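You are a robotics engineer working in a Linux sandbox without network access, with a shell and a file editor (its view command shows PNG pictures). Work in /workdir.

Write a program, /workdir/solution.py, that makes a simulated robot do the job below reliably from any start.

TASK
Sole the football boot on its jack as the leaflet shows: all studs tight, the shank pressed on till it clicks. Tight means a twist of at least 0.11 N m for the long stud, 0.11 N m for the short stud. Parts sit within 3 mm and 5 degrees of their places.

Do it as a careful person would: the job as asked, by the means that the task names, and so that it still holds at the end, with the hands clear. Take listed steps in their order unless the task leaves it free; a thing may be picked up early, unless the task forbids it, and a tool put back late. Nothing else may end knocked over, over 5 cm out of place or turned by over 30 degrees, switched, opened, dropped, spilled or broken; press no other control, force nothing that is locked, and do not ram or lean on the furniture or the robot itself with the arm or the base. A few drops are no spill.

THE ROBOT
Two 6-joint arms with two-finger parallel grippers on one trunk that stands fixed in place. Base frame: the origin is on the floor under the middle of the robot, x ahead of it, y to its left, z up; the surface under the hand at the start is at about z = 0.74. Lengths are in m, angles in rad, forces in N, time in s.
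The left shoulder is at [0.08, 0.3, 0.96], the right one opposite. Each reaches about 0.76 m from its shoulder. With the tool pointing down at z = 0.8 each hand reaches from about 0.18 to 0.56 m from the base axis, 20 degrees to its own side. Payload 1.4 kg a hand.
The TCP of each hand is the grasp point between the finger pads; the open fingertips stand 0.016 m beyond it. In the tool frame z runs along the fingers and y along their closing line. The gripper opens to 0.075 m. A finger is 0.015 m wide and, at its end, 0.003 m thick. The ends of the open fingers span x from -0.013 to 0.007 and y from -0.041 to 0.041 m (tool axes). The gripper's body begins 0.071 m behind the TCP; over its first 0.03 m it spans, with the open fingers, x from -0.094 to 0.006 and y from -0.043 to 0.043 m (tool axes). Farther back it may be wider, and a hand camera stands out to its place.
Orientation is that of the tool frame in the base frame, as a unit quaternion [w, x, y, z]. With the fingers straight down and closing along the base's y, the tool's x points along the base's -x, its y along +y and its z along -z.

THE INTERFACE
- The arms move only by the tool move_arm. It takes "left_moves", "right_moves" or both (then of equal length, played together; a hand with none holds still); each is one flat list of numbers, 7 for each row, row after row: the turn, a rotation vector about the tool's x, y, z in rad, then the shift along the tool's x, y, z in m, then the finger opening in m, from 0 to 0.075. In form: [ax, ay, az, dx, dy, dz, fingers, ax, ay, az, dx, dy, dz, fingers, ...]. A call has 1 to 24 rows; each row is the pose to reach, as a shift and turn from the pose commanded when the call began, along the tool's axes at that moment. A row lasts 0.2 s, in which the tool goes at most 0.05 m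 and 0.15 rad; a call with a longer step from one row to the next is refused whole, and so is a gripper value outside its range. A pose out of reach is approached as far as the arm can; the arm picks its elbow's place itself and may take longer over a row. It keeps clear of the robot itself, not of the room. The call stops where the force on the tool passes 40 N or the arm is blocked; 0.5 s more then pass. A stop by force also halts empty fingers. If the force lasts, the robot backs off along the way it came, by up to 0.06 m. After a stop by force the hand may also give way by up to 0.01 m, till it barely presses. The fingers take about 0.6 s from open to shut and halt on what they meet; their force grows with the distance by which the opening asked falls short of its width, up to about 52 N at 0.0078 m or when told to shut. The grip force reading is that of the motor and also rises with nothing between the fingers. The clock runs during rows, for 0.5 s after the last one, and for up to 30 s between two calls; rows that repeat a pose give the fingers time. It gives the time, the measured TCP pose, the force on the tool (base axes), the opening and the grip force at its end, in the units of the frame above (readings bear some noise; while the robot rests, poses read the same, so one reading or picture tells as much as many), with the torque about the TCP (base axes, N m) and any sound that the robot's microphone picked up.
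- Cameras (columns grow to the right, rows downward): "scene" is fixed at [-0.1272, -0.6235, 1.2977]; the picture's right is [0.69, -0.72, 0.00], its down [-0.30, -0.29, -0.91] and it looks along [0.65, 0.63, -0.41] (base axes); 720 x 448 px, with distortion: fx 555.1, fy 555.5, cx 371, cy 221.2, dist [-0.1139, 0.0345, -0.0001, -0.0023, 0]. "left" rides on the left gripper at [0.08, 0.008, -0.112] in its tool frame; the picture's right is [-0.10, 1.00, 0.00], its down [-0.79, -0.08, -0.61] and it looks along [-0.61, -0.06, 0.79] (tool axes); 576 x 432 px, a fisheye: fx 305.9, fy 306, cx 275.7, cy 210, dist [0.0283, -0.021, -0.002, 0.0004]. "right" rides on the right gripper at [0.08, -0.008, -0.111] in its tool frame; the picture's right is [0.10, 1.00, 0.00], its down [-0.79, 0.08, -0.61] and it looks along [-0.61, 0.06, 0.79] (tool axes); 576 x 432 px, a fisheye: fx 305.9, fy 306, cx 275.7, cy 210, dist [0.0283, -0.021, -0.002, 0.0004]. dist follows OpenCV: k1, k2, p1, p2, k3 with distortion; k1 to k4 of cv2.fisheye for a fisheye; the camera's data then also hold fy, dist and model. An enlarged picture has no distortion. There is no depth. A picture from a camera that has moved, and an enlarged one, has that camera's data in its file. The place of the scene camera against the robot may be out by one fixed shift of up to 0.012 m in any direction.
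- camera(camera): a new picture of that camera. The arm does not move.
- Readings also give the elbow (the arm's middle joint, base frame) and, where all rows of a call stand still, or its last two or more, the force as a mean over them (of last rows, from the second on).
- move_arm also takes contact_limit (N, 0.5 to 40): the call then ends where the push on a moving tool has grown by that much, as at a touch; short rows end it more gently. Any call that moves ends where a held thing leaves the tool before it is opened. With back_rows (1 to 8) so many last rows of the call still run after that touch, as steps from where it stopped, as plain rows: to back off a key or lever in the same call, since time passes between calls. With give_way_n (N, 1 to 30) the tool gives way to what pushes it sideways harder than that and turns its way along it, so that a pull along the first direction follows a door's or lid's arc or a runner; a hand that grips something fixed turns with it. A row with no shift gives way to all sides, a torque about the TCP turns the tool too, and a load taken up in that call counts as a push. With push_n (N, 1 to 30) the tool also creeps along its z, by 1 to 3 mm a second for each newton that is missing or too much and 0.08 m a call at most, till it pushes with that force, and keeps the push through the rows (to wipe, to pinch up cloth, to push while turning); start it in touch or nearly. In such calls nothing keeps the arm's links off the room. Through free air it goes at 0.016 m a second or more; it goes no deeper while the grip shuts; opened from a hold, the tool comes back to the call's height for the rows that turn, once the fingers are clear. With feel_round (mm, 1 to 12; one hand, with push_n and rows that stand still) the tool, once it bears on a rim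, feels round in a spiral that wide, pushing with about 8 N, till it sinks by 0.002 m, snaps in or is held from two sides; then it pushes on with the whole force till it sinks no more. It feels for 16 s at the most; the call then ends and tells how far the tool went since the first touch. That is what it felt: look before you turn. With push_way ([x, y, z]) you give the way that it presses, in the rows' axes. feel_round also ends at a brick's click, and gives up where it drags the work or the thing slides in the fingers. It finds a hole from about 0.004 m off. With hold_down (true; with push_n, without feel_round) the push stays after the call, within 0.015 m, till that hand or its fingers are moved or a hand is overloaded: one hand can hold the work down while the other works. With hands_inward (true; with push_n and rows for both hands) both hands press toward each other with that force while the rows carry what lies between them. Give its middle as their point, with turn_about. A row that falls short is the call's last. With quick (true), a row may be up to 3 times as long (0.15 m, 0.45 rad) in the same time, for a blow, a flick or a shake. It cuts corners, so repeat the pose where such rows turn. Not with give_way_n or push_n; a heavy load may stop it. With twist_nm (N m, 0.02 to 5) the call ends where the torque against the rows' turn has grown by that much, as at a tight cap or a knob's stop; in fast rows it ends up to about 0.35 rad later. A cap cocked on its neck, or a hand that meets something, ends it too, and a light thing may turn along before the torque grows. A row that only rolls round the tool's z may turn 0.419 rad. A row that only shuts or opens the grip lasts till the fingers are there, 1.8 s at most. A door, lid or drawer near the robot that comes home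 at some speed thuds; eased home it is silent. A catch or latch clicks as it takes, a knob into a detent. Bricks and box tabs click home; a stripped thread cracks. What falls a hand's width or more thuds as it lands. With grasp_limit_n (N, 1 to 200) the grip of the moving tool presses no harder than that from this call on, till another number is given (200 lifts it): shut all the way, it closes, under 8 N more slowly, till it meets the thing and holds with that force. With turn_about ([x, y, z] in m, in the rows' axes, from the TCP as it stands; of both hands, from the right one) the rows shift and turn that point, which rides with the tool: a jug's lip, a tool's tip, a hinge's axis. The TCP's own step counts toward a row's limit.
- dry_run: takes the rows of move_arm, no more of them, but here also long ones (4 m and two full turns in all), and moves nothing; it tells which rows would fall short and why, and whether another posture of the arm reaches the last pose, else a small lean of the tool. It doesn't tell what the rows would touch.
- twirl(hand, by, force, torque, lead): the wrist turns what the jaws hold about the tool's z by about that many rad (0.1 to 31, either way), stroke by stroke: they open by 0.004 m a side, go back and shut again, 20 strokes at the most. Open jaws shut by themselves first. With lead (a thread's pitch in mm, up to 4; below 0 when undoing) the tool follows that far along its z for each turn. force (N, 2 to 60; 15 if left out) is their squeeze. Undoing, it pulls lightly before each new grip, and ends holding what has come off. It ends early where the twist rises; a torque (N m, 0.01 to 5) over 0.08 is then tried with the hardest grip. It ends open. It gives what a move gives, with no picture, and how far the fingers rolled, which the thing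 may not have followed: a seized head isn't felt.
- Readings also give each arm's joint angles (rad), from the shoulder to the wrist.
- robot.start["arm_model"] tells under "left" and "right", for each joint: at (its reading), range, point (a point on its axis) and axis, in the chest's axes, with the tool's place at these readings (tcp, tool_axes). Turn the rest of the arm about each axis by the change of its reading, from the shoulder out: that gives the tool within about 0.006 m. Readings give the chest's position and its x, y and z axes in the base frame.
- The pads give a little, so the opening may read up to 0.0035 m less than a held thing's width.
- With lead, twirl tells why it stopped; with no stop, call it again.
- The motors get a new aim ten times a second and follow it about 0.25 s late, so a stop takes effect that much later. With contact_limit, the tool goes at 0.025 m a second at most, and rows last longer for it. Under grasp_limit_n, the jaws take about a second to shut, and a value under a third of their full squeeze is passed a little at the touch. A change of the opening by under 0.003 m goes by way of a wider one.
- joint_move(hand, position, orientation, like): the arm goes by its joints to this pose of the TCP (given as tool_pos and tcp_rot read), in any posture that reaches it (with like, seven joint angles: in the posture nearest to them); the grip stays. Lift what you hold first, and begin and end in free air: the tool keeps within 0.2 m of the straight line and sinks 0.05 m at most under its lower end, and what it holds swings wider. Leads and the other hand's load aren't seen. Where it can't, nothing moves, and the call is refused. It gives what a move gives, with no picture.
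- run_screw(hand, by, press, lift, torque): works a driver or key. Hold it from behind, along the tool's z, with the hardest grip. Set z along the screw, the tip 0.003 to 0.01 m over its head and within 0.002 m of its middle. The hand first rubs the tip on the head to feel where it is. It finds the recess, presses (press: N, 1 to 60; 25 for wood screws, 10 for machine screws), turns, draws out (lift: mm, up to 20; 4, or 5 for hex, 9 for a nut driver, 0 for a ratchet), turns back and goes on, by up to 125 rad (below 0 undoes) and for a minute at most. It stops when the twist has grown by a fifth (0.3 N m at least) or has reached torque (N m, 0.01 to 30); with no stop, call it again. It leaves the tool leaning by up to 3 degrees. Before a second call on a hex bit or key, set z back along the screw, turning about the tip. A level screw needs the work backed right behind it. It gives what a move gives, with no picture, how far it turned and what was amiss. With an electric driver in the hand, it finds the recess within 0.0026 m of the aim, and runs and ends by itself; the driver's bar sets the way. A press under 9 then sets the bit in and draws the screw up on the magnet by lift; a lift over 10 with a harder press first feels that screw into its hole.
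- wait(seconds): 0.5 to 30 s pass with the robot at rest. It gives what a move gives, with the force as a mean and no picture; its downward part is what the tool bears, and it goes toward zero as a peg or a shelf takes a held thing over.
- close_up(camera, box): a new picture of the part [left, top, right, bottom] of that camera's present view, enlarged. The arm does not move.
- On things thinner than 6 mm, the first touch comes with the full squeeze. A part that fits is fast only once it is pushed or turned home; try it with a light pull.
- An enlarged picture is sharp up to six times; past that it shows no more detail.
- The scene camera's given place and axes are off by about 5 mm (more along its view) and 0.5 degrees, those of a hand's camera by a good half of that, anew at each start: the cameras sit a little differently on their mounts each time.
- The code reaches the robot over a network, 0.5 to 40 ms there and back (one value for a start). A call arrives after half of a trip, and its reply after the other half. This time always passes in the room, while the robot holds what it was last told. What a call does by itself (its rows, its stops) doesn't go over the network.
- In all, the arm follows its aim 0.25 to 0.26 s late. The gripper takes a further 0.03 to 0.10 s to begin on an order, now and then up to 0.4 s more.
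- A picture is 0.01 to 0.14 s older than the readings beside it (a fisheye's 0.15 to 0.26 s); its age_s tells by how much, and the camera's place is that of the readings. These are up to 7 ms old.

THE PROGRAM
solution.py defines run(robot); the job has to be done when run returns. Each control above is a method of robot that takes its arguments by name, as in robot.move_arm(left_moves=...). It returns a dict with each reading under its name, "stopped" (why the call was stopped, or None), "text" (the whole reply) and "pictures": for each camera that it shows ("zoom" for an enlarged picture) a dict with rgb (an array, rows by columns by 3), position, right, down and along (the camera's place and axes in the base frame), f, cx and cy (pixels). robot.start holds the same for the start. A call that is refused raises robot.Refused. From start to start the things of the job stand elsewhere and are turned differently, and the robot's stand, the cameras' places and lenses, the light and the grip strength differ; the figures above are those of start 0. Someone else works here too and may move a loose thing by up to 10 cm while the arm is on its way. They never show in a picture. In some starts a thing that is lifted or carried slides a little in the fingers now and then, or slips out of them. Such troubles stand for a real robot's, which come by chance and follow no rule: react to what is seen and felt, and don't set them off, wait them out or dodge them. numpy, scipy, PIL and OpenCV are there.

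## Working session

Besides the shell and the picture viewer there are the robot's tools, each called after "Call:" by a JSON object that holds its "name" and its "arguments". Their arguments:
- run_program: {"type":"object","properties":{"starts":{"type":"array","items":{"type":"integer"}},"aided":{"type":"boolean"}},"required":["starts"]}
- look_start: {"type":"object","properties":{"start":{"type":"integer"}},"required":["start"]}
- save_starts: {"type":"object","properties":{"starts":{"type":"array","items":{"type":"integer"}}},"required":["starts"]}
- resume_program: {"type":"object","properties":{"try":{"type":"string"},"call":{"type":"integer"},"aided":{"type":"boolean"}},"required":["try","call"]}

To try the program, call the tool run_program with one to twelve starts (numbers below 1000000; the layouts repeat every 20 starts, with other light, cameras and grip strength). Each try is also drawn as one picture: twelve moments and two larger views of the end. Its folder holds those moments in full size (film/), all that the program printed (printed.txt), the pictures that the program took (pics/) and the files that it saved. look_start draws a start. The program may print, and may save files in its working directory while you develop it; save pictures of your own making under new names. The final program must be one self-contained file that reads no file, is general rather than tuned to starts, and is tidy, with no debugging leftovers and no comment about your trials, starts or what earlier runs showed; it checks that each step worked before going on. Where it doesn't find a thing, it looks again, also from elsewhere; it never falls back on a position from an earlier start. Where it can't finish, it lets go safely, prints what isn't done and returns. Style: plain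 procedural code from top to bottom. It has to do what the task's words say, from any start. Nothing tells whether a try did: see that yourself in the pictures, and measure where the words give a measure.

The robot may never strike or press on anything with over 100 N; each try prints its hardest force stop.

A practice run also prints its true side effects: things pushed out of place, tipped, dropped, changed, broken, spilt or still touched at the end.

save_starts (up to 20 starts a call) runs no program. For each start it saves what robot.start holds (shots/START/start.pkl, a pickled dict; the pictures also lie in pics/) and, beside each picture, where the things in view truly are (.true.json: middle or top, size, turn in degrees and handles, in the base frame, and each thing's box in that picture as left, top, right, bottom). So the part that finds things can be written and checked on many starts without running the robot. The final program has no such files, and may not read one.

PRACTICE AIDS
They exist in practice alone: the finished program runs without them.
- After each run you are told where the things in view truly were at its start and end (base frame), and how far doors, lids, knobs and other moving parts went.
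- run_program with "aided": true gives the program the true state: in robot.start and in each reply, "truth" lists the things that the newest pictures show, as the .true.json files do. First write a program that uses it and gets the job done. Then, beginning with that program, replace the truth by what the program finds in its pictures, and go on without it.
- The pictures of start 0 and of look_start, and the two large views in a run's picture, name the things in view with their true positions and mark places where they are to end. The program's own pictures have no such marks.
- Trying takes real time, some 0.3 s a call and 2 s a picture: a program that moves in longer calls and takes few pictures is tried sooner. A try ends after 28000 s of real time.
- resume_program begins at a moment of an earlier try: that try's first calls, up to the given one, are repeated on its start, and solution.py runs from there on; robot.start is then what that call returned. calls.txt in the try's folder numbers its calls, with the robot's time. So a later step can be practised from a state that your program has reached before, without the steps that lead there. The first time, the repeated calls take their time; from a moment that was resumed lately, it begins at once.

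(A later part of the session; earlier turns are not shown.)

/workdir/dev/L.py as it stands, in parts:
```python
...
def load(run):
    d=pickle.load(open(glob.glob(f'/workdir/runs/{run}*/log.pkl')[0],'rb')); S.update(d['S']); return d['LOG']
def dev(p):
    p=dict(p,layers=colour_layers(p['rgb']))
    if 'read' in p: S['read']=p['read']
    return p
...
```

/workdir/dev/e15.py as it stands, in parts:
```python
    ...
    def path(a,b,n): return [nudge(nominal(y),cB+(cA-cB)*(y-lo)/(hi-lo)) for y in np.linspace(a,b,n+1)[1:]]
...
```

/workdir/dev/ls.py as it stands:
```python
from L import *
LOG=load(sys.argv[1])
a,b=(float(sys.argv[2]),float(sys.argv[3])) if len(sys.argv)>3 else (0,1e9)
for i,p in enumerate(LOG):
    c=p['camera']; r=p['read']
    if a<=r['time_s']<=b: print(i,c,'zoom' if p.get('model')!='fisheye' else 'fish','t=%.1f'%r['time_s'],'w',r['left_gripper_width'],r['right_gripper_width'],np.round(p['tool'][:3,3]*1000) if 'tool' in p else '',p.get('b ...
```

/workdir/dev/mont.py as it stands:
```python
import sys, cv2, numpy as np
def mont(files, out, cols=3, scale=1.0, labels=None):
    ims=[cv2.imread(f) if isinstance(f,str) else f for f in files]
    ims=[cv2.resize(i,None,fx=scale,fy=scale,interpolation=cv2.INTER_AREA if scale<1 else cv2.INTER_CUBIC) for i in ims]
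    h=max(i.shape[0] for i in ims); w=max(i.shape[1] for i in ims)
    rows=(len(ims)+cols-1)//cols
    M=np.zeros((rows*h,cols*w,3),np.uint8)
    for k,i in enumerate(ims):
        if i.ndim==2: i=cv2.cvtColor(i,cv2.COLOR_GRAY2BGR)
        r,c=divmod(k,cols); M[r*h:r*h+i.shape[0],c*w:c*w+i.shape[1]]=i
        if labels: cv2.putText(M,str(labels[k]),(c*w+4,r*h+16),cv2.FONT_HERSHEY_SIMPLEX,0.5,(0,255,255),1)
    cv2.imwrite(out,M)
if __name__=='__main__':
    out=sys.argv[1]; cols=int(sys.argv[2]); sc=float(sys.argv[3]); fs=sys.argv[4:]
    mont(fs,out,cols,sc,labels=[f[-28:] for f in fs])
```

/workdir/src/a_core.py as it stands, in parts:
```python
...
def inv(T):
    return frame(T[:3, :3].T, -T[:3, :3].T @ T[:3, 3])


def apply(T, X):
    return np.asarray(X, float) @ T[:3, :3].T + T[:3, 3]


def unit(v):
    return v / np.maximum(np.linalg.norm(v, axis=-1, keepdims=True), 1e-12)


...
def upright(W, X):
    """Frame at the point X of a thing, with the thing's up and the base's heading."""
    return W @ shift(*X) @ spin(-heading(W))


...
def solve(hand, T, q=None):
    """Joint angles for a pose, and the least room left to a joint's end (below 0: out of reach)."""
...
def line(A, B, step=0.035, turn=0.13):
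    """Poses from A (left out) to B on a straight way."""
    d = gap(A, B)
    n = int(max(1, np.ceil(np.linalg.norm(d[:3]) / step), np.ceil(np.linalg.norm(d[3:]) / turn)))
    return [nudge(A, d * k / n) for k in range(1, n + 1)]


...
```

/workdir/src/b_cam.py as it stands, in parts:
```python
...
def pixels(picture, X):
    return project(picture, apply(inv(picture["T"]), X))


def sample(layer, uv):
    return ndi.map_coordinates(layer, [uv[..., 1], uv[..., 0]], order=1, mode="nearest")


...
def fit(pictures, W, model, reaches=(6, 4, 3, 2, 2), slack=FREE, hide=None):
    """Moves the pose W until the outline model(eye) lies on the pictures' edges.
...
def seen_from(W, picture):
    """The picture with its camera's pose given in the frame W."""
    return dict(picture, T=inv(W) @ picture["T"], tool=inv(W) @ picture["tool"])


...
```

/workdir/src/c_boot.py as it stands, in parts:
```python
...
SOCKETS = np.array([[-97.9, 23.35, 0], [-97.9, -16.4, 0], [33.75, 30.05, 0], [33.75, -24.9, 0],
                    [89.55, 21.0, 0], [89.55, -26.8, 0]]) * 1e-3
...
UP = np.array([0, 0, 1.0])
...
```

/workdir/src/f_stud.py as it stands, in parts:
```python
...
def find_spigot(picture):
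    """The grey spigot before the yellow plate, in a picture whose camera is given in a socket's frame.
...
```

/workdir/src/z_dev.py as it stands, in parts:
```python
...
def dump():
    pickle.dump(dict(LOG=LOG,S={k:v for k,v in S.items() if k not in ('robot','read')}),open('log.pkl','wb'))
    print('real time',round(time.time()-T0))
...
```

```bash
cd /workdir; grep -h "twists\|SNAG\|pull\|share\|slipped\|stop" runs/039*/printed.txt | sed 's/twists \[.*, \([^,]*, [^,]*, [^,]*\)\]/twists ..\1/' | cut -c1-200; cd dev; python ls.py 039_start86 750 790
```

```text
  pull [-5.   0.   3.4  0.2 40.1  0.7]
 twists ..0.06, 0.22, 0.6 turned 2184 range 41 -67 57.8
 twists ..0.08, 0.29, 0.62 turned 2184 range 40 -68 55.0
 twists ..0.14, 0.35, 0.35 turned 2208 range 16 -68 32.4
 twists ..0.08, 0.29, 0.5 turned 2184 range 74 2 54.0
 twists ..0.19, 0.28, 0.43 turned 2256 range 67 -5 56.6
 twists ..0.06, 0.3, 0.37 turned 2184 range 88 -20 56.4
 twists ..0.05, 0.59, 0.36 turned 2184 range 41 -67 57.9
  sole share left 0.7178834736086644
 twists ..0.07, 0.46, 0.64 turned 2184 range 40 -68 57.8
 twists ..0.09, 0.46, 0.27 turned 2208 range 16 -68 57.6
 twists ..0.08, 0.37, 0.43 turned 2184 range 79 -1 58.2
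  pull [-0.5 -0.5 25.8 -8.   7.1 -0.3]
  pull [ 2.3  0.6 22.3 -5.8 -0.2  1.6]
  pull [  1.5   0.1  16.4 -12.2  12.    3.3]
  pull [ 0.5 -0.2 26.4 -4.9  0.7  6. ]
  pull [  0.3  -0.2  19.7 -15.   -1.7   4. ]
  pull [-0.2  0.6 42.7  5.9 -7.   0.9]
 twists ..0.08, 0.27, 0.57 turned 2184 range 40 -68 53.9
 twists ..0.07, 0.42, 0.33 turned 2184 range 39 -69 35.3
l t=541.0 err [ 1.9 -9.2 10.2] lag [ -71  122 -225  292 -310 -451] F [4.5, -1.0, 2.1] T [0.05, 0.1, -0.05] w 0.0096 0.1 stopped in row 17 (left hand): the held thing left the tool; the commanded pose 
 twists ..0.18, 0.53, 0.42 turned 2232 range 25 -79 32.6
 twists ..0.14, 0.28, 0.51 turned 2264 range 78 -2 57.6
r t=889.5 err [ 7.6 -1.5 10.1] lag [ 150 -199  423 -408  738  925] F [1.8, 1.5, 1.5] T [0.01, -0.06, -0.05] w 0.0101 0.1 stopped in row 5 (right hand): the held thing left the tool; the commanded pose
 twists ..0.13, 0.28, 0.58 turned 2172 range 74 -10 57.3
 twists ..0.06, 0.41, 0.22 turned 2184 range 88 -20 34.1
  sole share left 0.7474988405220964
 twists ..0.08, 0.65, 0.32 turned 2184 range 41 -67 59.5
l t=432.1 err [ 3.1  8.3 14.8] lag [ 15  38  -7  14 -14 -22] F [3.0, 0.5, 2.2] T [0.03, 0.0, -0.02] w 0.0102 0.2 stopped in row 17 (left hand): the held thing left the tool; the commanded pose is now 
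 twists ..0.18, 0.32, 0.32 turned 2316 range 40 -68 60.4
 twists ..0.11, 0.37, 0.34 turned 2224 range 18 -70 59.6
r t=804.3 err [ 6.4  3.  13.6] lag [  7  33 -24  52  23  47] F [4.6, 2.7, 1.2] T [-0.01, 0.02, 0.0] w 0.0106 0.1 stopped in row 14 (right hand): the held thing left the tool; the commanded pose is now
 twists ..0.02, 0.53, 0.43 turned 2128 range 78 -2 60.0
 twists ..0.14, 0.65, 0.51 turned 2244 range 60 0 60.4
  pull [ -4.3  -1.5  18.6 -21.1  31.6   3.5]
r t=1189.0 err [ 6.8 -5.8 11.7] lag [ 11  17   4   9 -18  17] F [-0.2, 0.0, -0.3] T [0.02, -0.04, 0.01] w 0.0111 0.1 stopped in row 17 (right hand): the held thing left the tool; the commanded pose is
 twists ..0.05, 0.56, 0.54 turned 2100 range 87 -21 60.5
 twists ..0.05, 0.48, 0.45 turned 2184 range 41 -67 46.6
 twists ..0.04, 0.54, 0.41 turned 2184 range 39 -69 45.9
 twists ..0.21, 0.36, 0.28 turned 2160 range 22 -74 44.3
 twists ..0.08, 0.55, 0.55 turned 2184 range 78 -2 46.3
 twists ..0.11, 0.33, 0.59 turned 2200 range 62 -2 59.3
 twists ..0.04, 0.4, 0.55 turned 2184 range 87 -21 45.2
  sole share left 0.7340586641160529
l t=200.6 err [  3.5 -12.    7.9] lag [ -57  117 -203  286 -187 -359] F [3.8, -1.0, 1.1] T [-0.02, 0.04, -0.04] w 0.0099 0.4 stopped in row 17 (left hand): the held thing left the tool; the commanded 
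 twists ..0.12, 0.59, 0.24 turned 2208 range 41 -67 31.8
l t=407.2 err [-0.8 -8.6  4.2] lag [-15  26 -36  49   8 -25] F [6.3, 0.3, 1.3] T [0.03, 0.08, -0.04] w 0.0116 3.0 stopped in row 17 (left hand): the held thing left the tool; the commanded pose is now
 twists ..0.16, 0.38, 0.31 turned 2208 range 39 -69 32.9
  sole share left 0.4969086605805922
  sole share left 0.4900164822227455
  sole share left 0.51149046385684
  sole share left 0.5009653873322345
  sole share left 0.402362186683774
  sole share left 0.5074170002354603
  sole share left 0.490720162663136
  sole share left 0.4319190015399821
 twists ..0.07, 0.21, 0.44 turned 2136 range 22 -74 52.5
r t=785.0 err [ 6.1  1.8 10.8] lag [  7  32 -36  65  16  48] F [1.8, 2.9, 0.5] T [-0.05, -0.01, 0.04] w 0.0095 0.1 stopped in row 14 (right hand): the held thing left the tool; the commanded pose is n
 twists ..0.08, 0.45, 0.24 turned 2252 range 76 0 31.3
 twists ..0.04, 0.28, 0.33 turned 2152 range 69 -7 51.6
 twists ..0.37, 0.21, 0.28 turned 2208 range 88 -20 32.3
 twists ..0.07, 0.56, 0.55 turned 2184 range 41 -67 53.1
 twists ..0.08, 0.59, 0.63 turned 2184 range 40 -68 52.6
 twists ..0.12, 0.52, 0.29 turned 2208 range 16 -68 32.7
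 twists ..0.06, 0.65, 0.38 turned 2208 range 81 -3 53.6
 twists ..0.07, 0.61, 0.36 turned 2208 range 73 -11 52.7
 twists ..0.1, 0.61, 0.35 turned 2184 range 88 -20 53.5
 twists ..0.1, 0.54, 0.37 turned 2184 range 41 -67 51.4
 twists ..0.04, 0.54, 0.6 turned 2184 range 40 -68 51.3
 twists ..0.04, 0.25, 0.4 turned 2140 range 20 -72 50.7
 twists ..0.08, 0.56, 0.38 turned 2184 range 74 2 51.3
 twists ..0.17, 0.58, 0.32 turned 2228 range 69 -7 50.6
 twists ..0.11, 0.33, 0.59 turned 2184 range 88 -20 50.6
115 left fish t=757.2 w 0.0753 0.0157 [474. 104. 983.] ['look', 'see_sole', 'set_in']
116 right fish t=757.2 w 0.0753 0.0157 [549. -13. 964.] ['look', 'see_sole', 'see_socket']
117 right fish t=760.0 w 0.0753 0.0157 [548.  -8. 937.] ['look', 'see_sole', 'see_socket']
118 right fish t=762.8 w 0.0753 0.0157 [548.  -8. 943.] ['look', 'see_sole', 'see_socket']
119 right zoom t=762.8 w 0.0753 0.0157 [548.  -8. 943.] ['zoom', 'close_look', 'see_bore']
120 right zoom t=767.8 w 0.0753 0.0157 [548.  -7. 935.] ['zoom', 'close_look', 'set_in']
121 left zoom t=767.8 w 0.0753 0.0157 [474. 104. 984.] ['zoom', 'close_look', 'set_in']
122 right fish t=769.9 w 0.0753 0.0157 [548.  -7. 961.] ['look', 'see_sole', 'see_socket']
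123 right fish t=772.5 w 0.0753 0.0157 [548.  -4. 941.] ['look', 'see_sole', 'see_socket']
124 right fish t=775.3 w 0.0753 0.0157 [551.  -6. 939.] ['look', 'see_sole', 'see_socket']
125 right zoom t=775.3 w 0.0753 0.0157 [551.  -6. 939.] ['zoom', 'close_look', 'see_bore']
126 right zoom t=780.3 w 0.0753 0.0157 [551.  -9. 934.] ['zoom', 'close_look', 'set_in']
127 left zoom t=780.3 w 0.0753 0.0157 [474. 103. 984.] ['zoom', 'close_look', 'set_in']
128 right fish t=782.4 w 0.0753 0.0157 [553.  -8. 956.] ['look', 'see_sole', 'see_socket']
129 right fish t=785.0 w 0.0753 0.0157 [548.  -8. 942.] ['look', 'see_sole', 'see_socket']
130 right fish t=787.8 w 0.0753 0.0157 [551.  -8. 939.] ['look', 'see_sole', 'see_socket']
131 right zoom t=787.8 w 0.0753 0.0157 [551.  -8. 939.] ['zoom', 'close_look', 'see_bore']
```

```bash
cd /workdir/dev && cat > t20.py <<'E'
from L import *
ims=[]
for run,idx in (('039_start86',[120,121,127]),('039_start83',None)):
    LOG=load(run)
    if idx is None:
        idx=[i for i,p in enumerate(LOG) if p['by'][:3]==['zoom','close_look','set_in'] and 4 in p['empty'] and 3 not in p['empty']][:2]
    for i in idx:
        p=dev(LOG[i]); h=p['camera']; W=LOG[i+1]['boot'][h]
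        K=upright(W,SOCKETS[4]); q=seen_from(K,p)
        across=unit(np.cross(UP,q['T'][:3,3]))
        sides,heights=np.arange(-150,151)*1e-4,np.arange(100,-61,-1)*1e-4
        uv=pixels(q,sides[:,None]*across+heights[:,None,None]*UP)
        im=np.dstack([sample(q['rgb'][...,c].astype(float),uv) for c in (2,1,0)]).astype(np.uint8)
        im=cv2.resize(im,None,fx=2,fy=2)
        for z in (0,20,40): cv2.line(im,(0,(100-z)*2),(20,(100-z)*2),(255,255,0))
        print(i,find_spigot(q))
        ims+= [cv2.resize(p['rgb'][:,:,::-1],(322,322)),im]
out=np.vstack([np.hstack(ims[k:k+2]) for k in range(0,len(ims),2)])
cv2.imwrite('m1.png',out)
E
python t20.py
```

```text
120 (array([ 0.86843781, -0.49579812]), np.float64(0.00030000000000000003), np.float64(0.0), np.float64(0.28158068473103154))
121 (array([-0.79093672, -0.61189796]), np.float64(0.0004), np.float64(0.004), np.float64(0.2077807662769826))
127 (array([-0.78548691, -0.61887827]), np.float64(0.00030000000000000003), np.float64(0.004), np.float64(0.20834049668716892))
126 (array([ 0.86627369, -0.49956972]), np.float64(-0.0007), np.float64(0.00025), np.float64(0.4126546475101966))
127 (array([-0.79178597, -0.61079864]), np.float64(0.0012000000000000001), np.float64(0.00125), np.float64(0.3759138966379384))
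```

View /workdir/dev/m1.png

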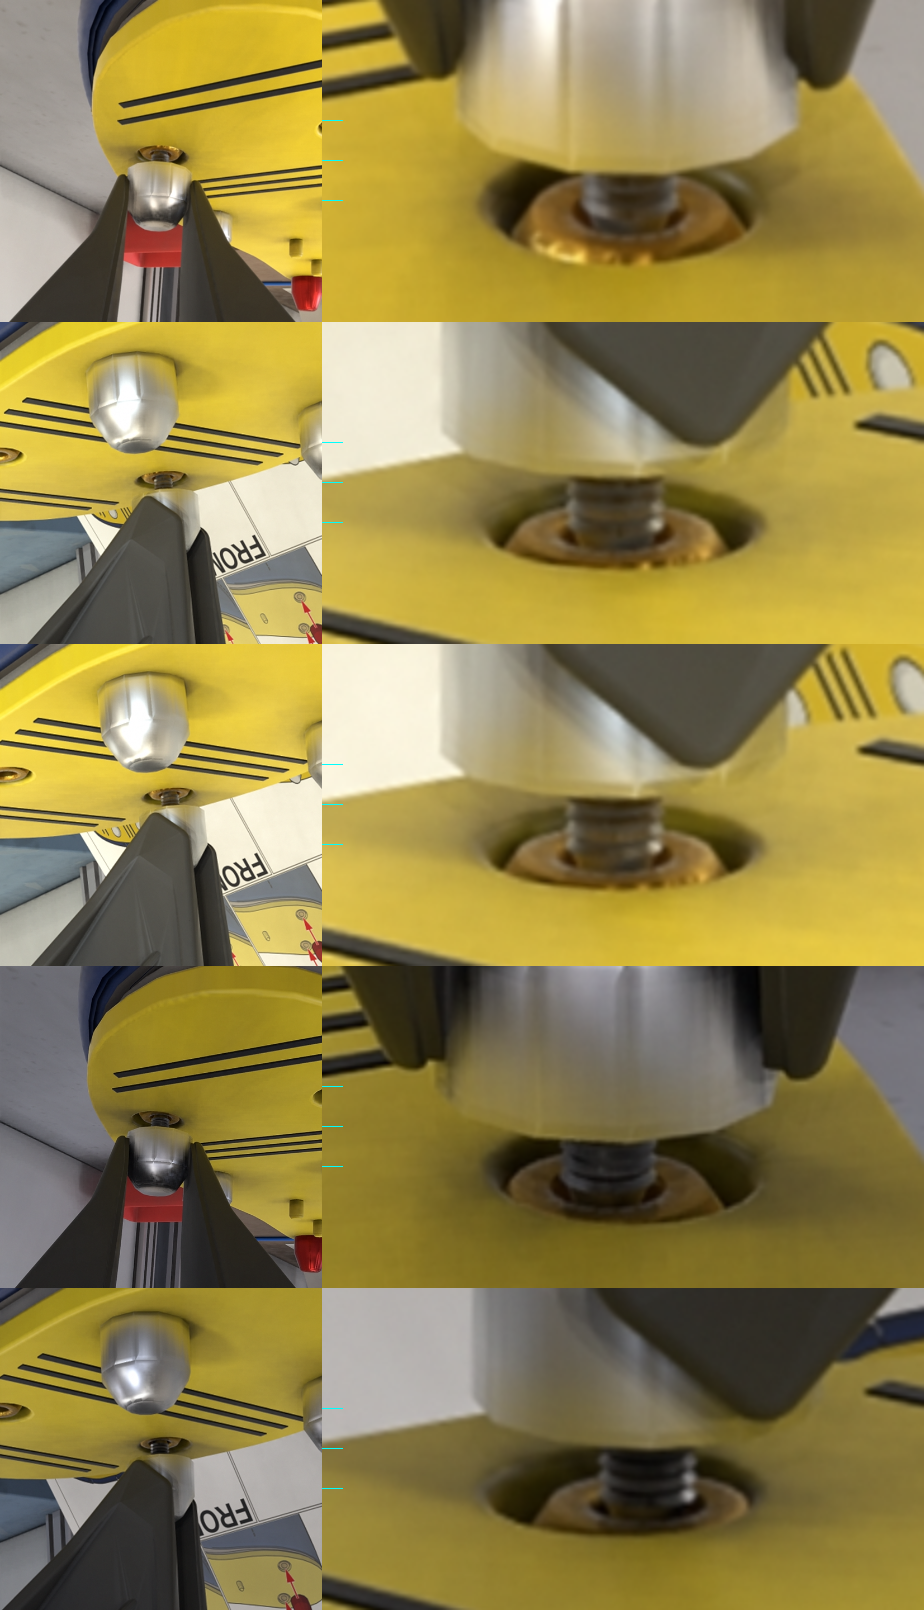

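```bash
cd /workdir/dev && cat > t21.py <<'E'
from L import *
import os
items=[]
for d in sorted(glob.glob('/workdir/runs/03[6-9]*')):
    run=os.path.basename(d); LOG=load(run)
    for i,p in enumerate(LOG[:-3]):
        if p['by'][:3]==['zoom','close_look','see_bore'] and LOG[i+1]['by'][:3]==['zoom','close_look','set_in'] and LOG[i+2]['by'][:3]==['zoom','close_look','set_in']:
            h=p['camera']; W=LOG[i+1]['boot'][h]
            tip=apply(inv(W),p['tool'][:3,3]); k=np.linalg.norm(SOCKETS-tip*[1,1,0],axis=1).argmin()
            q=seen_from(upright(W,SOCKETS[k]),dev(p))
            bore,share,_=fit([q], np.eye(4), bore_outline, (4, 3, 2, 1.5), (0.001, 0.001, 1e-5, 1e-5, 1e-5, 1e-5))
            if share<=.6: bore=np.eye(4)
            pair=[]
            for j in (i+1,i+2):
                P=LOG[j]; c=P['camera']; q=seen_from(upright(LOG[i+3]['boot'][c],SOCKETS[k])@bore,P)
                across=unit(np.cross(UP,q['T'][:3,3]))
                sides,heights=np.arange(-110,111)*1e-4,np.arange(-12,25)*2.5e-4
                uv=pixels(q,sides[:,None]*across+heights[:,None,None]*UP)
                pair.append((across,np.dstack([sample(q['rgb'][...,c].astype(float),uv) for c in range(3)])))
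            spare=k==3 and 2 in p['empty']
            items.append((run,i,k,spare,pair))
pickle.dump(items,open('spig.pkl','wb')); print(len(items))
E
python t21.py; cat > t22.py <<'E'
from L import *
items=pickle.load(open('spig.pkl','rb'))
sides,heights=np.arange(-110,111)*1e-4,np.arange(-12,25)*2.5e-4
def det(im,lo,hi,mode):
    sel=(heights>=lo-1e-6)&(heights<=hi+1e-6); im=im[sel]; hs=heights[sel]
    r,g,b=np.moveaxis(im,-1,0)
    w=np.clip((r-b)/(r+8),.1,.65)
    if mode==1: w=w+0.25*np.log(r+10)
    inside, flank = ndi.uniform_filter(w, (6, 41)), ndi.uniform_filter(w, (6, 13))
    score = np.minimum(flank[:, 7:-69], flank[:, 69:-7]) - inside[:, 38:-38]
    row,col=np.unravel_index(score.argmax(),score.shape)
    return sides[col+38]*1000,hs[row]*1000,score.max()
for run,i,k,spare,pair in items:
    out=[]
    for lo,hi,mode in ((-.002,.004,0),(-.002,.002,0),(-.002,.002,1)):
        D=np.array([det(im,lo,hi,mode) for a,im in pair]); A=np.array([a[:2] for a,im in pair])
        xy=np.linalg.solve(A,D[:,0])
        out.append('%5.1f h %4.1f %4.1f s %.2f %.2f'%(np.linalg.norm(xy),*D[:,1],*D[:,2]))
    print(run[:3],run[9:],'%3d'%i,k,'S' if spare else ' ',' | '.join(out))
E
python t22.py
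```

```text
109
036 52  34 0     0.1 h  0.0  0.2 s 0.29 0.29 |   0.1 h  0.0  0.2 s 0.29 0.29 |   0.2 h  0.2  0.2 s 0.38 0.39
036 52  55 1     0.0 h  0.2  0.2 s 0.31 0.34 |   0.0 h  0.2  0.2 s 0.31 0.34 |   0.1 h  0.2  0.2 s 0.38 0.42
036 52  78 2     0.1 h  0.0  0.2 s 0.28 0.29 |   0.1 h  0.0  0.2 s 0.28 0.29 |   0.1 h  0.0  0.2 s 0.36 0.39
036 52 103 3     0.0 h  0.0  0.0 s 0.33 0.19 |   0.0 h  0.0  0.0 s 0.33 0.19 |   0.1 h  0.2  0.0 s 0.43 0.29
036 52 128 4     0.1 h  0.0  0.0 s 0.39 0.27 |   0.1 h  0.0  0.0 s 0.39 0.27 |   0.0 h  0.0  0.0 s 0.48 0.36
036 63  32 0     0.4 h  0.2  0.2 s 0.30 0.24 |   0.4 h  0.2  0.2 s 0.30 0.24 |   0.4 h  0.2  0.2 s 0.38 0.33
036 63  56 1     0.8 h  1.0  0.2 s 0.26 0.33 |   0.8 h  1.0  0.2 s 0.26 0.33 |   0.9 h  0.0  0.2 s 0.28 0.42
036 63  78 2     1.5 h  0.0  0.8 s 0.42 0.33 |   1.5 h  0.0  0.8 s 0.42 0.33 |   1.4 h  0.2  0.2 s 0.53 0.44
036 66  32 0     0.4 h  0.0  0.0 s 0.38 0.38 |   0.4 h  0.0  0.0 s 0.38 0.38 |   0.5 h  0.0  0.0 s 0.48 0.48
036 71  27 0     0.3 h  0.0  0.2 s 0.20 0.18 |   0.3 h  0.0  0.2 s 0.20 0.18 |   0.4 h  0.2  0.2 s 0.27 0.26
036 71  48 1     0.1 h  0.5  0.2 s 0.24 0.36 |   0.1 h  0.5  0.2 s 0.24 0.36 |   0.1 h  0.5  0.2 s 0.30 0.46
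036 71  73 2     0.1 h  0.2  0.8 s 0.30 0.25 |   0.1 h  0.2  0.8 s 0.30 0.25 |   0.1 h  0.2  0.2 s 0.42 0.36
036 71  95 3     0.1 h  0.0  1.5 s 0.32 0.29 |   0.1 h  0.0  1.5 s 0.32 0.29 |   0.1 h  0.2  0.2 s 0.41 0.39
036 71 117 4     0.8 h  0.0  3.5 s 0.37 0.14 |   0.2 h  0.0  0.2 s 0.37 0.13 |   0.1 h  0.0  0.2 s 0.48 0.24
036 71 140 5     0.2 h  0.0  0.5 s 0.35 0.20 |   0.2 h  0.0  0.5 s 0.35 0.20 |   0.1 h  0.0  0.2 s 0.45 0.35
037 82  33 0     3.6 h  1.0  4.0 s 0.21 0.21 |   0.1 h  1.0  0.0 s 0.21 0.20 |   0.1 h  0.2  0.0 s 0.26 0.31
037 82  39 0     2.8 h  1.2  4.0 s 0.21 0.25 |   1.1 h  1.2  0.0 s 0.21 0.22 |   1.2 h  2.0  0.0 s 0.29 0.31
037 82  63 3 S   6.7 h -1.0 -0.8 s 0.00 0.33 |   6.7 h -1.0 -0.8 s 0.00 0.33 |   7.2 h -0.5 -0.8 s 0.04 0.37
037 82  75 1     0.2 h  0.0  0.2 s 0.31 0.22 |   0.2 h  0.0  0.2 s 0.31 0.22 |   0.3 h  0.2  0.2 s 0.39 0.35
037 82  97 2     0.0 h  0.0  1.0 s 0.35 0.28 |   0.0 h  0.0  1.0 s 0.35 0.28 |   0.2 h  0.0  0.2 s 0.48 0.42
037 82 120 3     0.2 h  0.0  1.5 s 0.33 0.25 |   0.2 h  0.0  1.5 s 0.33 0.25 |   0.1 h  0.0  0.2 s 0.46 0.34
037 82 146 4     0.2 h  0.2  0.0 s 0.26 0.32 |   0.2 h  0.2  0.0 s 0.26 0.32 |   0.2 h  0.2  0.0 s 0.34 0.45
037 82 168 5     0.2 h  0.2  0.8 s 0.27 0.30 |   0.2 h  0.2  0.8 s 0.27 0.30 |   0.2 h  0.2  0.2 s 0.36 0.43
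037 84  31 0     0.1 h  0.0  1.2 s 0.36 0.38 |   0.1 h  0.0  1.2 s 0.36 0.38 |   0.4 h  0.2  0.5 s 0.47 0.45
037 84  54 1     0.2 h  1.0  1.0 s 0.36 0.39 |   0.2 h  1.0  1.0 s 0.36 0.39 |   0.2 h  0.5  0.2 s 0.45 0.47
037 84  75 2     1.0 h  0.0  1.0 s 0.38 0.34 |   1.0 h  0.0  1.0 s 0.38 0.34 |   0.9 h  0.2  0.2 s 0.47 0.37
037 84  97 3     0.3 h  0.2  1.2 s 0.42 0.31 |   0.3 h  0.2  1.2 s 0.42 0.31 |   0.2 h  0.2  0.0 s 0.56 0.42
037 84 121 4     0.2 h  0.2  0.0 s 0.39 0.46 |   0.2 h  0.2  0.0 s 0.39 0.46 |   0.2 h  0.2  0.2 s 0.47 0.57
037 84 144 5     0.1 h  0.2  0.0 s 0.42 0.36 |   0.1 h  0.2  0.0 s 0.42 0.36 |   0.1 h  0.2  0.0 s 0.53 0.48
037 87  30 0     0.0 h  0.2  0.5 s 0.39 0.30 |   0.0 h  0.2  0.5 s 0.39 0.30 |   0.2 h  0.2  0.5 s 0.48 0.36
037 87  51 3 S   7.2 h -1.5  1.5 s 0.00 0.43 |   7.2 h -1.5  1.5 s 0.00 0.43 |   6.1 h -1.2  1.2 s 0.05 0.49
037 87  63 1     0.1 h  0.2  0.8 s 0.45 0.39 |   0.1 h  0.2  0.8 s 0.45 0.39 |   0.2 h  0.2  0.5 s 0.53 0.47
037 87  85 2     1.5 h  0.2  0.8 s 0.42 0.41 |   1.5 h  0.2  0.8 s 0.42 0.41 |   1.3 h  0.2  0.5 s 0.53 0.48
037 87  90 2     0.7 h -0.2  1.2 s 0.41 0.42 |   0.7 h -0.2  1.2 s 0.41 0.42 |   0.7 h -0.2  0.8 s 0.51 0.47
037 87 113 3     0.3 h  0.2  1.5 s 0.45 0.32 |   0.3 h  0.2  1.5 s 0.45 0.32 |   0.3 h  0.2  0.2 s 0.54 0.40
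037 87 136 4     0.3 h  0.2  1.2 s 0.41 0.38 |   0.3 h  0.2  1.2 s 0.41 0.38 |   0.4 h  0.2  1.5 s 0.50 0.48
037 87 160 5     0.3 h  0.2  1.2 s 0.35 0.29 |   0.3 h  0.2  1.2 s 0.35 0.29 |   0.3 h  0.2  1.2 s 0.42 0.36
037 89  32 0     0.6 h  1.5  0.5 s 0.20 0.21 |   0.6 h  2.0  0.5 s 0.22 0.21 |   0.4 h  2.0  0.5 s 0.27 0.28
037 89  54 3 S   7.5 h  3.8  1.5 s 0.00 0.43 |   7.5 h  1.2  1.5 s 0.00 0.43 |   6.7 h -0.8  1.2 s 0.06 0.50
037 89  65 1     0.3 h  0.2  0.2 s 0.33 0.19 |   0.3 h  0.2  0.2 s 0.33 0.19 |   0.4 h  0.2  0.2 s 0.40 0.25
037 89  85 2     0.1 h  0.0  0.0 s 0.37 0.23 |   0.1 h  0.0  0.0 s 0.37 0.23 |   0.0 h  0.0 -0.5 s 0.49 0.32
037 89 106 3     0.3 h  0.0  1.5 s 0.29 0.24 |   0.2 h  0.0  1.8 s 0.29 0.24 |   0.2 h  0.0  0.2 s 0.38 0.35
037 89 129 4     0.8 h  0.0  3.0 s 0.13 0.13 |   3.1 h  0.0  0.8 s 0.13 0.12 |   0.1 h  0.0  0.0 s 0.19 0.22
037 89 153 5     0.1 h  0.2  0.2 s 0.24 0.21 |   0.1 h  0.2  0.2 s 0.24 0.21 |   0.1 h  0.2  0.2 s 0.31 0.34
038 52  37 3 S   5.9 h  2.8  0.0 s 0.21 0.17 |   5.8 h  2.0  0.0 s 0.12 0.17 |   7.5 h  0.2  0.2 s 0.15 0.26
038 52  43 3 S   0.4 h -0.5  3.3 s 0.25 0.38 |   2.9 h -0.5 -2.0 s 0.25 0.05 |   6.6 h -0.5 -1.0 s 0.33 0.10
038 52  56 0     0.8 h -0.2  0.0 s 0.28 0.26 |   0.8 h -0.2  0.0 s 0.28 0.26 |   1.0 h -0.2  0.0 s 0.37 0.37
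038 63  27 3 S   6.1 h -1.8  2.0 s 0.00 0.42 |   6.1 h -1.8  2.0 s 0.00 0.45 |   2.6 h  2.0  2.0 s 0.02 0.52
038 63  39 0     0.5 h  0.0  0.2 s 0.35 0.25 |   0.5 h  0.0  0.2 s 0.35 0.25 |   0.6 h  0.0  0.2 s 0.43 0.34
038 66  31 3 S   5.7 h -0.2  1.2 s 0.00 0.41 |   5.7 h -0.2  1.2 s 0.00 0.41 |   3.7 h  2.0  1.2 s 0.03 0.45
038 66  42 0     2.6 h  0.0  1.8 s 0.34 0.15 |   2.6 h  0.0  1.8 s 0.34 0.16 |   0.1 h  0.0 -1.0 s 0.45 0.24
038 66  48 0     2.5 h  0.5  0.2 s 0.30 0.14 |   2.6 h  0.5  2.0 s 0.30 0.15 |   0.2 h  0.0 -0.8 s 0.40 0.25
038 66  54 0     0.5 h  0.2 -0.8 s 0.33 0.15 |   0.5 h  0.2 -0.8 s 0.33 0.15 |   0.5 h  0.2 -0.8 s 0.43 0.26
038 87  29 3 S   5.4 h -1.5  1.5 s 0.00 0.44 |   5.4 h -1.5  2.0 s 0.00 0.46 |   5.7 h -1.2  1.5 s 0.05 0.52
038 87  40 0     0.9 h -0.2  0.8 s 0.39 0.28 |   0.9 h -0.2  0.8 s 0.39 0.28 |   1.0 h  0.0  0.2 s 0.47 0.34
039 83  32 0     1.5 h  0.8  0.2 s 0.38 0.25 |   1.5 h  0.8  0.2 s 0.38 0.25 |   1.3 h  0.8 -0.2 s 0.48 0.33
039 83  56 1     0.6 h  0.2  0.0 s 0.26 0.27 |   0.6 h  0.2  0.0 s 0.26 0.27 |   0.8 h  0.0  0.0 s 0.32 0.37
039 83  79 2     0.3 h  0.0  1.0 s 0.40 0.39 |   0.3 h  0.0  1.0 s 0.40 0.39 |   0.4 h  0.0  0.2 s 0.52 0.51
039 83 103 3     0.1 h  0.8  1.5 s 0.41 0.36 |   0.1 h  0.8  1.8 s 0.41 0.36 |   0.1 h  0.2  0.2 s 0.53 0.40
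039 83 125 4     0.2 h  0.8  1.2 s 0.41 0.37 |   0.2 h  0.8  1.2 s 0.41 0.37 |   0.3 h  0.2  1.2 s 0.51 0.44
039 83 147 5     0.1 h  0.0  1.5 s 0.44 0.32 |   0.1 h  0.0  1.5 s 0.44 0.32 |   0.2 h  0.2  1.2 s 0.59 0.41
039 86  28 0     0.7 h  0.5  0.2 s 0.31 0.29 |   0.7 h  0.5  0.2 s 0.31 0.29 |   0.5 h  0.5  0.2 s 0.39 0.38
039 86  52 1     0.1 h  1.2  0.2 s 0.35 0.35 |   0.1 h  1.2  0.2 s 0.35 0.35 |   0.3 h  2.0  0.2 s 0.43 0.46
039 86  74 2     0.2 h  0.2  0.2 s 0.30 0.26 |   0.2 h  0.2  0.2 s 0.30 0.26 |   0.1 h  0.2  0.0 s 0.41 0.36
039 86  96 3     0.2 h  0.0  0.2 s 0.31 0.24 |   0.2 h  0.0  0.2 s 0.31 0.24 |   0.2 h  0.0  0.0 s 0.39 0.35
039 86 119 4     0.7 h  0.0  4.0 s 0.28 0.21 |   0.6 h  0.0  1.2 s 0.28 0.16 |   0.3 h  0.0 -0.5 s 0.37 0.24
039 86 125 4     0.6 h  0.0  4.0 s 0.28 0.21 |   0.5 h  0.0  1.2 s 0.28 0.15 |   0.7 h  0.0  1.2 s 0.36 0.20
039 86 131 4     0.6 h  0.0  4.0 s 0.29 0.22 |   0.6 h  0.0  1.2 s 0.29 0.16 |   0.4 h  0.0 -0.5 s 0.37 0.21
039 86 137 4     0.6 h  0.0  4.0 s 0.28 0.21 |   0.6 h  0.0  1.2 s 0.28 0.15 |   0.4 h  0.0  0.2 s 0.36 0.21
039 92  41 0     0.2 h  0.0  0.2 s 0.35 0.26 |   0.2 h  0.0  0.2 s 0.35 0.26 |   0.3 h  0.0  0.2 s 0.43 0.35
039 92  62 1     0.2 h  0.2  0.2 s 0.43 0.40 |   0.2 h  0.2  0.2 s 0.43 0.40 |   0.1 h  0.2  0.2 s 0.51 0.48
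039 92  84 2     0.2 h  0.0  0.2 s 0.33 0.27 |   0.2 h  0.0  0.2 s 0.33 0.27 |   0.2 h  0.2  0.2 s 0.39 0.35
039 92 109 3     0.2 h  0.2  2.0 s 0.30 0.20 |   0.2 h  0.2  1.8 s 0.30 0.20 |   0.1 h  0.2  0.2 s 0.38 0.29
039 92 134 4     0.1 h  0.0  0.0 s 0.39 0.28 |   0.1 h  0.0  0.0 s 0.39 0.28 |   0.1 h  0.2  0.0 s 0.51 0.38
039 92 174 5     0.1 h  0.0  0.0 s 0.40 0.31 |   0.1 h  0.0  0.0 s 0.40 0.31 |   0.1 h  0.2  0.0 s 0.50 0.41
039 93  27 0     0.7 h  1.5  0.2 s 0.29 0.19 |   0.7 h  1.5  0.2 s 0.29 0.19 |   0.6 h  2.0 -0.5 s 0.41 0.39
039 93  48 3 S   4.8 h -1.0  1.2 s 0.00 0.40 |   4.8 h -1.0  1.2 s 0.00 0.40 |   5.9 h -1.0  1.0 s 0.03 0.47
039 93  61 1     0.3 h  0.2  0.2 s 0.34 0.25 |   0.3 h  0.2  0.2 s 0.34 0.25 |   0.3 h  0.2  0.2 s 0.42 0.36
039 93  86 2     0.3 h  1.5  0.5 s 0.24 0.24 |   0.3 h  1.5  0.5 s 0.24 0.24 |   0.2 h  2.0  0.2 s 0.22 0.31
039 93 108 3     0.2 h  0.0  1.5 s 0.26 0.26 |   0.2 h  0.0  1.5 s 0.26 0.26 |   0.1 h  0.2  0.5 s 0.35 0.33
039 93 139 4     0.3 h  0.2  1.2 s 0.26 0.34 |   0.3 h  0.2  1.2 s 0.26 0.34 |   0.2 h  0.2  0.2 s 0.37 0.42
039 93 167 5     4.9 h  1.5  2.8 s 0.34 0.25 |   4.8 h  1.5  2.0 s 0.34 0.21 |   5.0 h  2.0  2.0 s 0.43 0.34
039 93 173 5     0.3 h  0.2  1.2 s 0.26 0.33 |   0.3 h  0.2  1.2 s 0.26 0.33 |   0.1 h  0.2  0.2 s 0.35 0.43
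039 94  27 0     0.1 h  0.0  1.2 s 0.24 0.20 |   0.1 h  0.0  1.2 s 0.24 0.20 |   0.2 h  0.2  0.2 s 0.34 0.27
039 94  48 1     0.1 h  0.0  0.8 s 0.36 0.24 |   0.1 h  0.0  0.8 s 0.36 0.24 |   0.2 h  0.0  0.2 s 0.42 0.30
039 94  71 2     1.1 h  0.0  1.2 s 0.27 0.32 |   1.1 h  0.0  1.2 s 0.27 0.32 |   1.0 h  0.2  0.5 s 0.37 0.38
039 94  93 3     0.1 h  0.0  0.2 s 0.32 0.31 |   0.1 h  0.0  0.2 s 0.32 0.31 |   0.1 h  0.0  0.2 s 0.43 0.46
039 94 115 4     0.2 h  0.0  0.0 s 0.43 0.36 |   0.2 h  0.0  0.0 s 0.43 0.36 |   0.1 h  0.0 -0.2 s 0.55 0.50
039 94 138 5     0.2 h  0.0  1.0 s 0.36 0.34 |   0.2 h  0.0  1.0 s 0.36 0.34 |   0.1 h  0.2  0.2 s 0.48 0.44
039 95  28 0     0.3 h  0.0  0.2 s 0.32 0.24 |   0.3 h  0.0  0.2 s 0.32 0.24 |   0.5 h  0.0  0.2 s 0.41 0.35
039 95  53 3 S   5.5 h -1.5  0.5 s 0.00 0.40 |   5.5 h -1.5  0.5 s 0.00 0.40 |   4.7 h -2.0  0.5 s 0.04 0.46
039 95  64 1     0.2 h  0.2  0.2 s 0.40 0.34 |   0.2 h  0.2  0.2 s 0.40 0.34 |   0.3 h  0.2  0.2 s 0.46 0.44
039 95  87 2     0.0 h  0.0  0.0 s 0.34 0.25 |   0.0 h  0.0  0.0 s 0.34 0.25 |   0.1 h  0.0  0.0 s 0.45 0.34
039 95 118 3     0.7 h  0.0  1.5 s 0.32 0.21 |   0.7 h  0.0  1.5 s 0.32 0.21 |   0.7 h  0.0  0.0 s 0.42 0.29
039 95 144 4     0.1 h  0.0  0.2 s 0.24 0.28 |   0.1 h  0.0  0.2 s 0.24 0.28 |   0.1 h  0.0  0.2 s 0.31 0.40
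039 95 165 5     0.0 h  0.0  0.0 s 0.46 0.38 |   0.0 h  0.0  0.0 s 0.46 0.38 |   0.0 h  0.2  0.0 s 0.62 0.52
039 96  28 0     0.1 h  0.2  0.2 s 0.41 0.43 |   0.1 h  0.2  0.2 s 0.41 0.43 |   0.1 h  0.2  0.2 s 0.49 0.50
039 96  49 3 S   5.1 h  2.0  2.3 s 0.00 0.45 |   5.1 h  0.8  2.0 s 0.00 0.46 |   5.0 h -2.0  2.0 s 0.05 0.53
039 96  61 1     0.2 h  0.0  0.2 s 0.42 0.42 |   0.2 h  0.0  0.2 s 0.42 0.42 |   0.3 h  0.2  0.2 s 0.50 0.50
039 96  82 2     0.2 h  0.0  0.0 s 0.34 0.33 |   0.2 h  0.0  0.0 s 0.34 0.33 |   0.3 h  0.0  0.0 s 0.43 0.42
039 96 104 3     0.3 h  0.0  1.5 s 0.36 0.42 |   0.3 h  0.0  1.8 s 0.36 0.43 |   0.5 h  0.0  1.2 s 0.45 0.49
039 96 128 4     0.4 h  0.0  1.2 s 0.42 0.40 |   0.4 h  0.0  1.2 s 0.42 0.40 |   0.3 h  0.0  0.5 s 0.52 0.48
039 96 160 5     0.3 h  0.0  1.5 s 0.31 0.37 |   0.3 h  0.0  1.5 s 0.31 0.37 |   0.5 h  0.2  1.2 s 0.37 0.44
039 99  29 0     0.4 h  0.2  0.2 s 0.32 0.26 |   0.4 h  0.2  0.2 s 0.32 0.26 |   0.4 h  0.2  0.2 s 0.39 0.33
039 99  50 1     0.3 h  0.2  0.2 s 0.34 0.26 |   0.3 h  0.2  0.2 s 0.34 0.26 |   0.2 h  0.2  0.2 s 0.42 0.31
039 99  71 2     0.8 h  0.2  0.2 s 0.29 0.24 |   0.8 h  0.2  0.2 s 0.29 0.24 |   0.6 h  0.2  0.2 s 0.35 0.29
039 99  93 3     0.3 h  0.2  0.5 s 0.32 0.25 |   0.3 h  0.2  0.5 s 0.32 0.25 |   0.2 h  0.2  0.2 s 0.43 0.37
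039 99 116 4     0.1 h  0.0  0.0 s 0.22 0.18 |   0.1 h  0.0  0.0 s 0.22 0.18 |   0.2 h  0.2  0.0 s 0.32 0.30
039 99 140 5     0.4 h  0.2  0.0 s 0.28 0.28 |   0.4 h  0.2  0.0 s 0.28 0.28 |   0.4 h  0.2  0.0 s 0.39 0.41
```

```bash
cd /workdir; ls; ls src dev | head -120; wc -l src/*.py; cat build.sh
```

```text
build.sh
dev
old
pics
runs
shots
solution.py
src
start0
dev:
L.py
a1.py
a2.py
a3.py
a4.py
a5.py
a6.py
a7.py
a8.py
e1.py
e10.py
e11.py
e12.py
e13.py
e13h.py
e14.py
e15.py
e16.py
e16h.py
e17.py
e18.py
e19.py
e2.py
e20.py
e21.py
e22.py
e3.py
e4.py
e5.py
e6.py
e6h.py
e7.py
e8.py
e9.py
e_.py
ed.py
f1.py
f2.py
g1.py
g2.py
g3.py
h1.py
h2.py
h3.py
h4.py
h5.py
h6.py
h7.py
h8.py
hp.py
k1.py
k10.py
k11.py
k12.py
k2.py
k3.py
k4.py
k5.py
k6.py
k7.py
k8.py
k9.py
kin.py
lib0.py
ls.py
m1.png
m2.png
mont.py
off.py
picks.pkl
pk.py
plate.pkl
s1.py
s2.py
s3.py
s4.py
s5.py
s6.py
sh.py
show.py
sole.pkl
sp.py
spig.pkl
t1.py
t10.py
t11.py
t12.py
t13.py
t14.py
t15.py
t16.py
t17.py
t18.py
t19.py
t2.py
t20.py
t21.py
t22.py
t3.py
t4.py
t5.py
t6.py
t7.py
t8.py
t9.py
vis0.py

src:
a_core.py
b_cam.py
c_boot.py
d_plate.py
e_holder.py
f_stud.py
g_shank.py
h_way.py
i_plate.py
j_stud.py
k_shank.py
  306 src/a_core.py
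  373 src/b_cam.py
   38 src/c_boot.py
   77 src/d_plate.py
   65 src/e_holder.py
   31 src/f_stud.py
   25 src/g_shank.py
  143 src/h_way.py
   93 src/i_plate.py
  312 src/j_stud.py
  188 src/k_shank.py
   62 src/m_run.py
   42 src/z_dev.py
 1755 total
#!/bin/bash
cat src/[a-y]_*.py src/z_dev.py "$@" > solution.py
```

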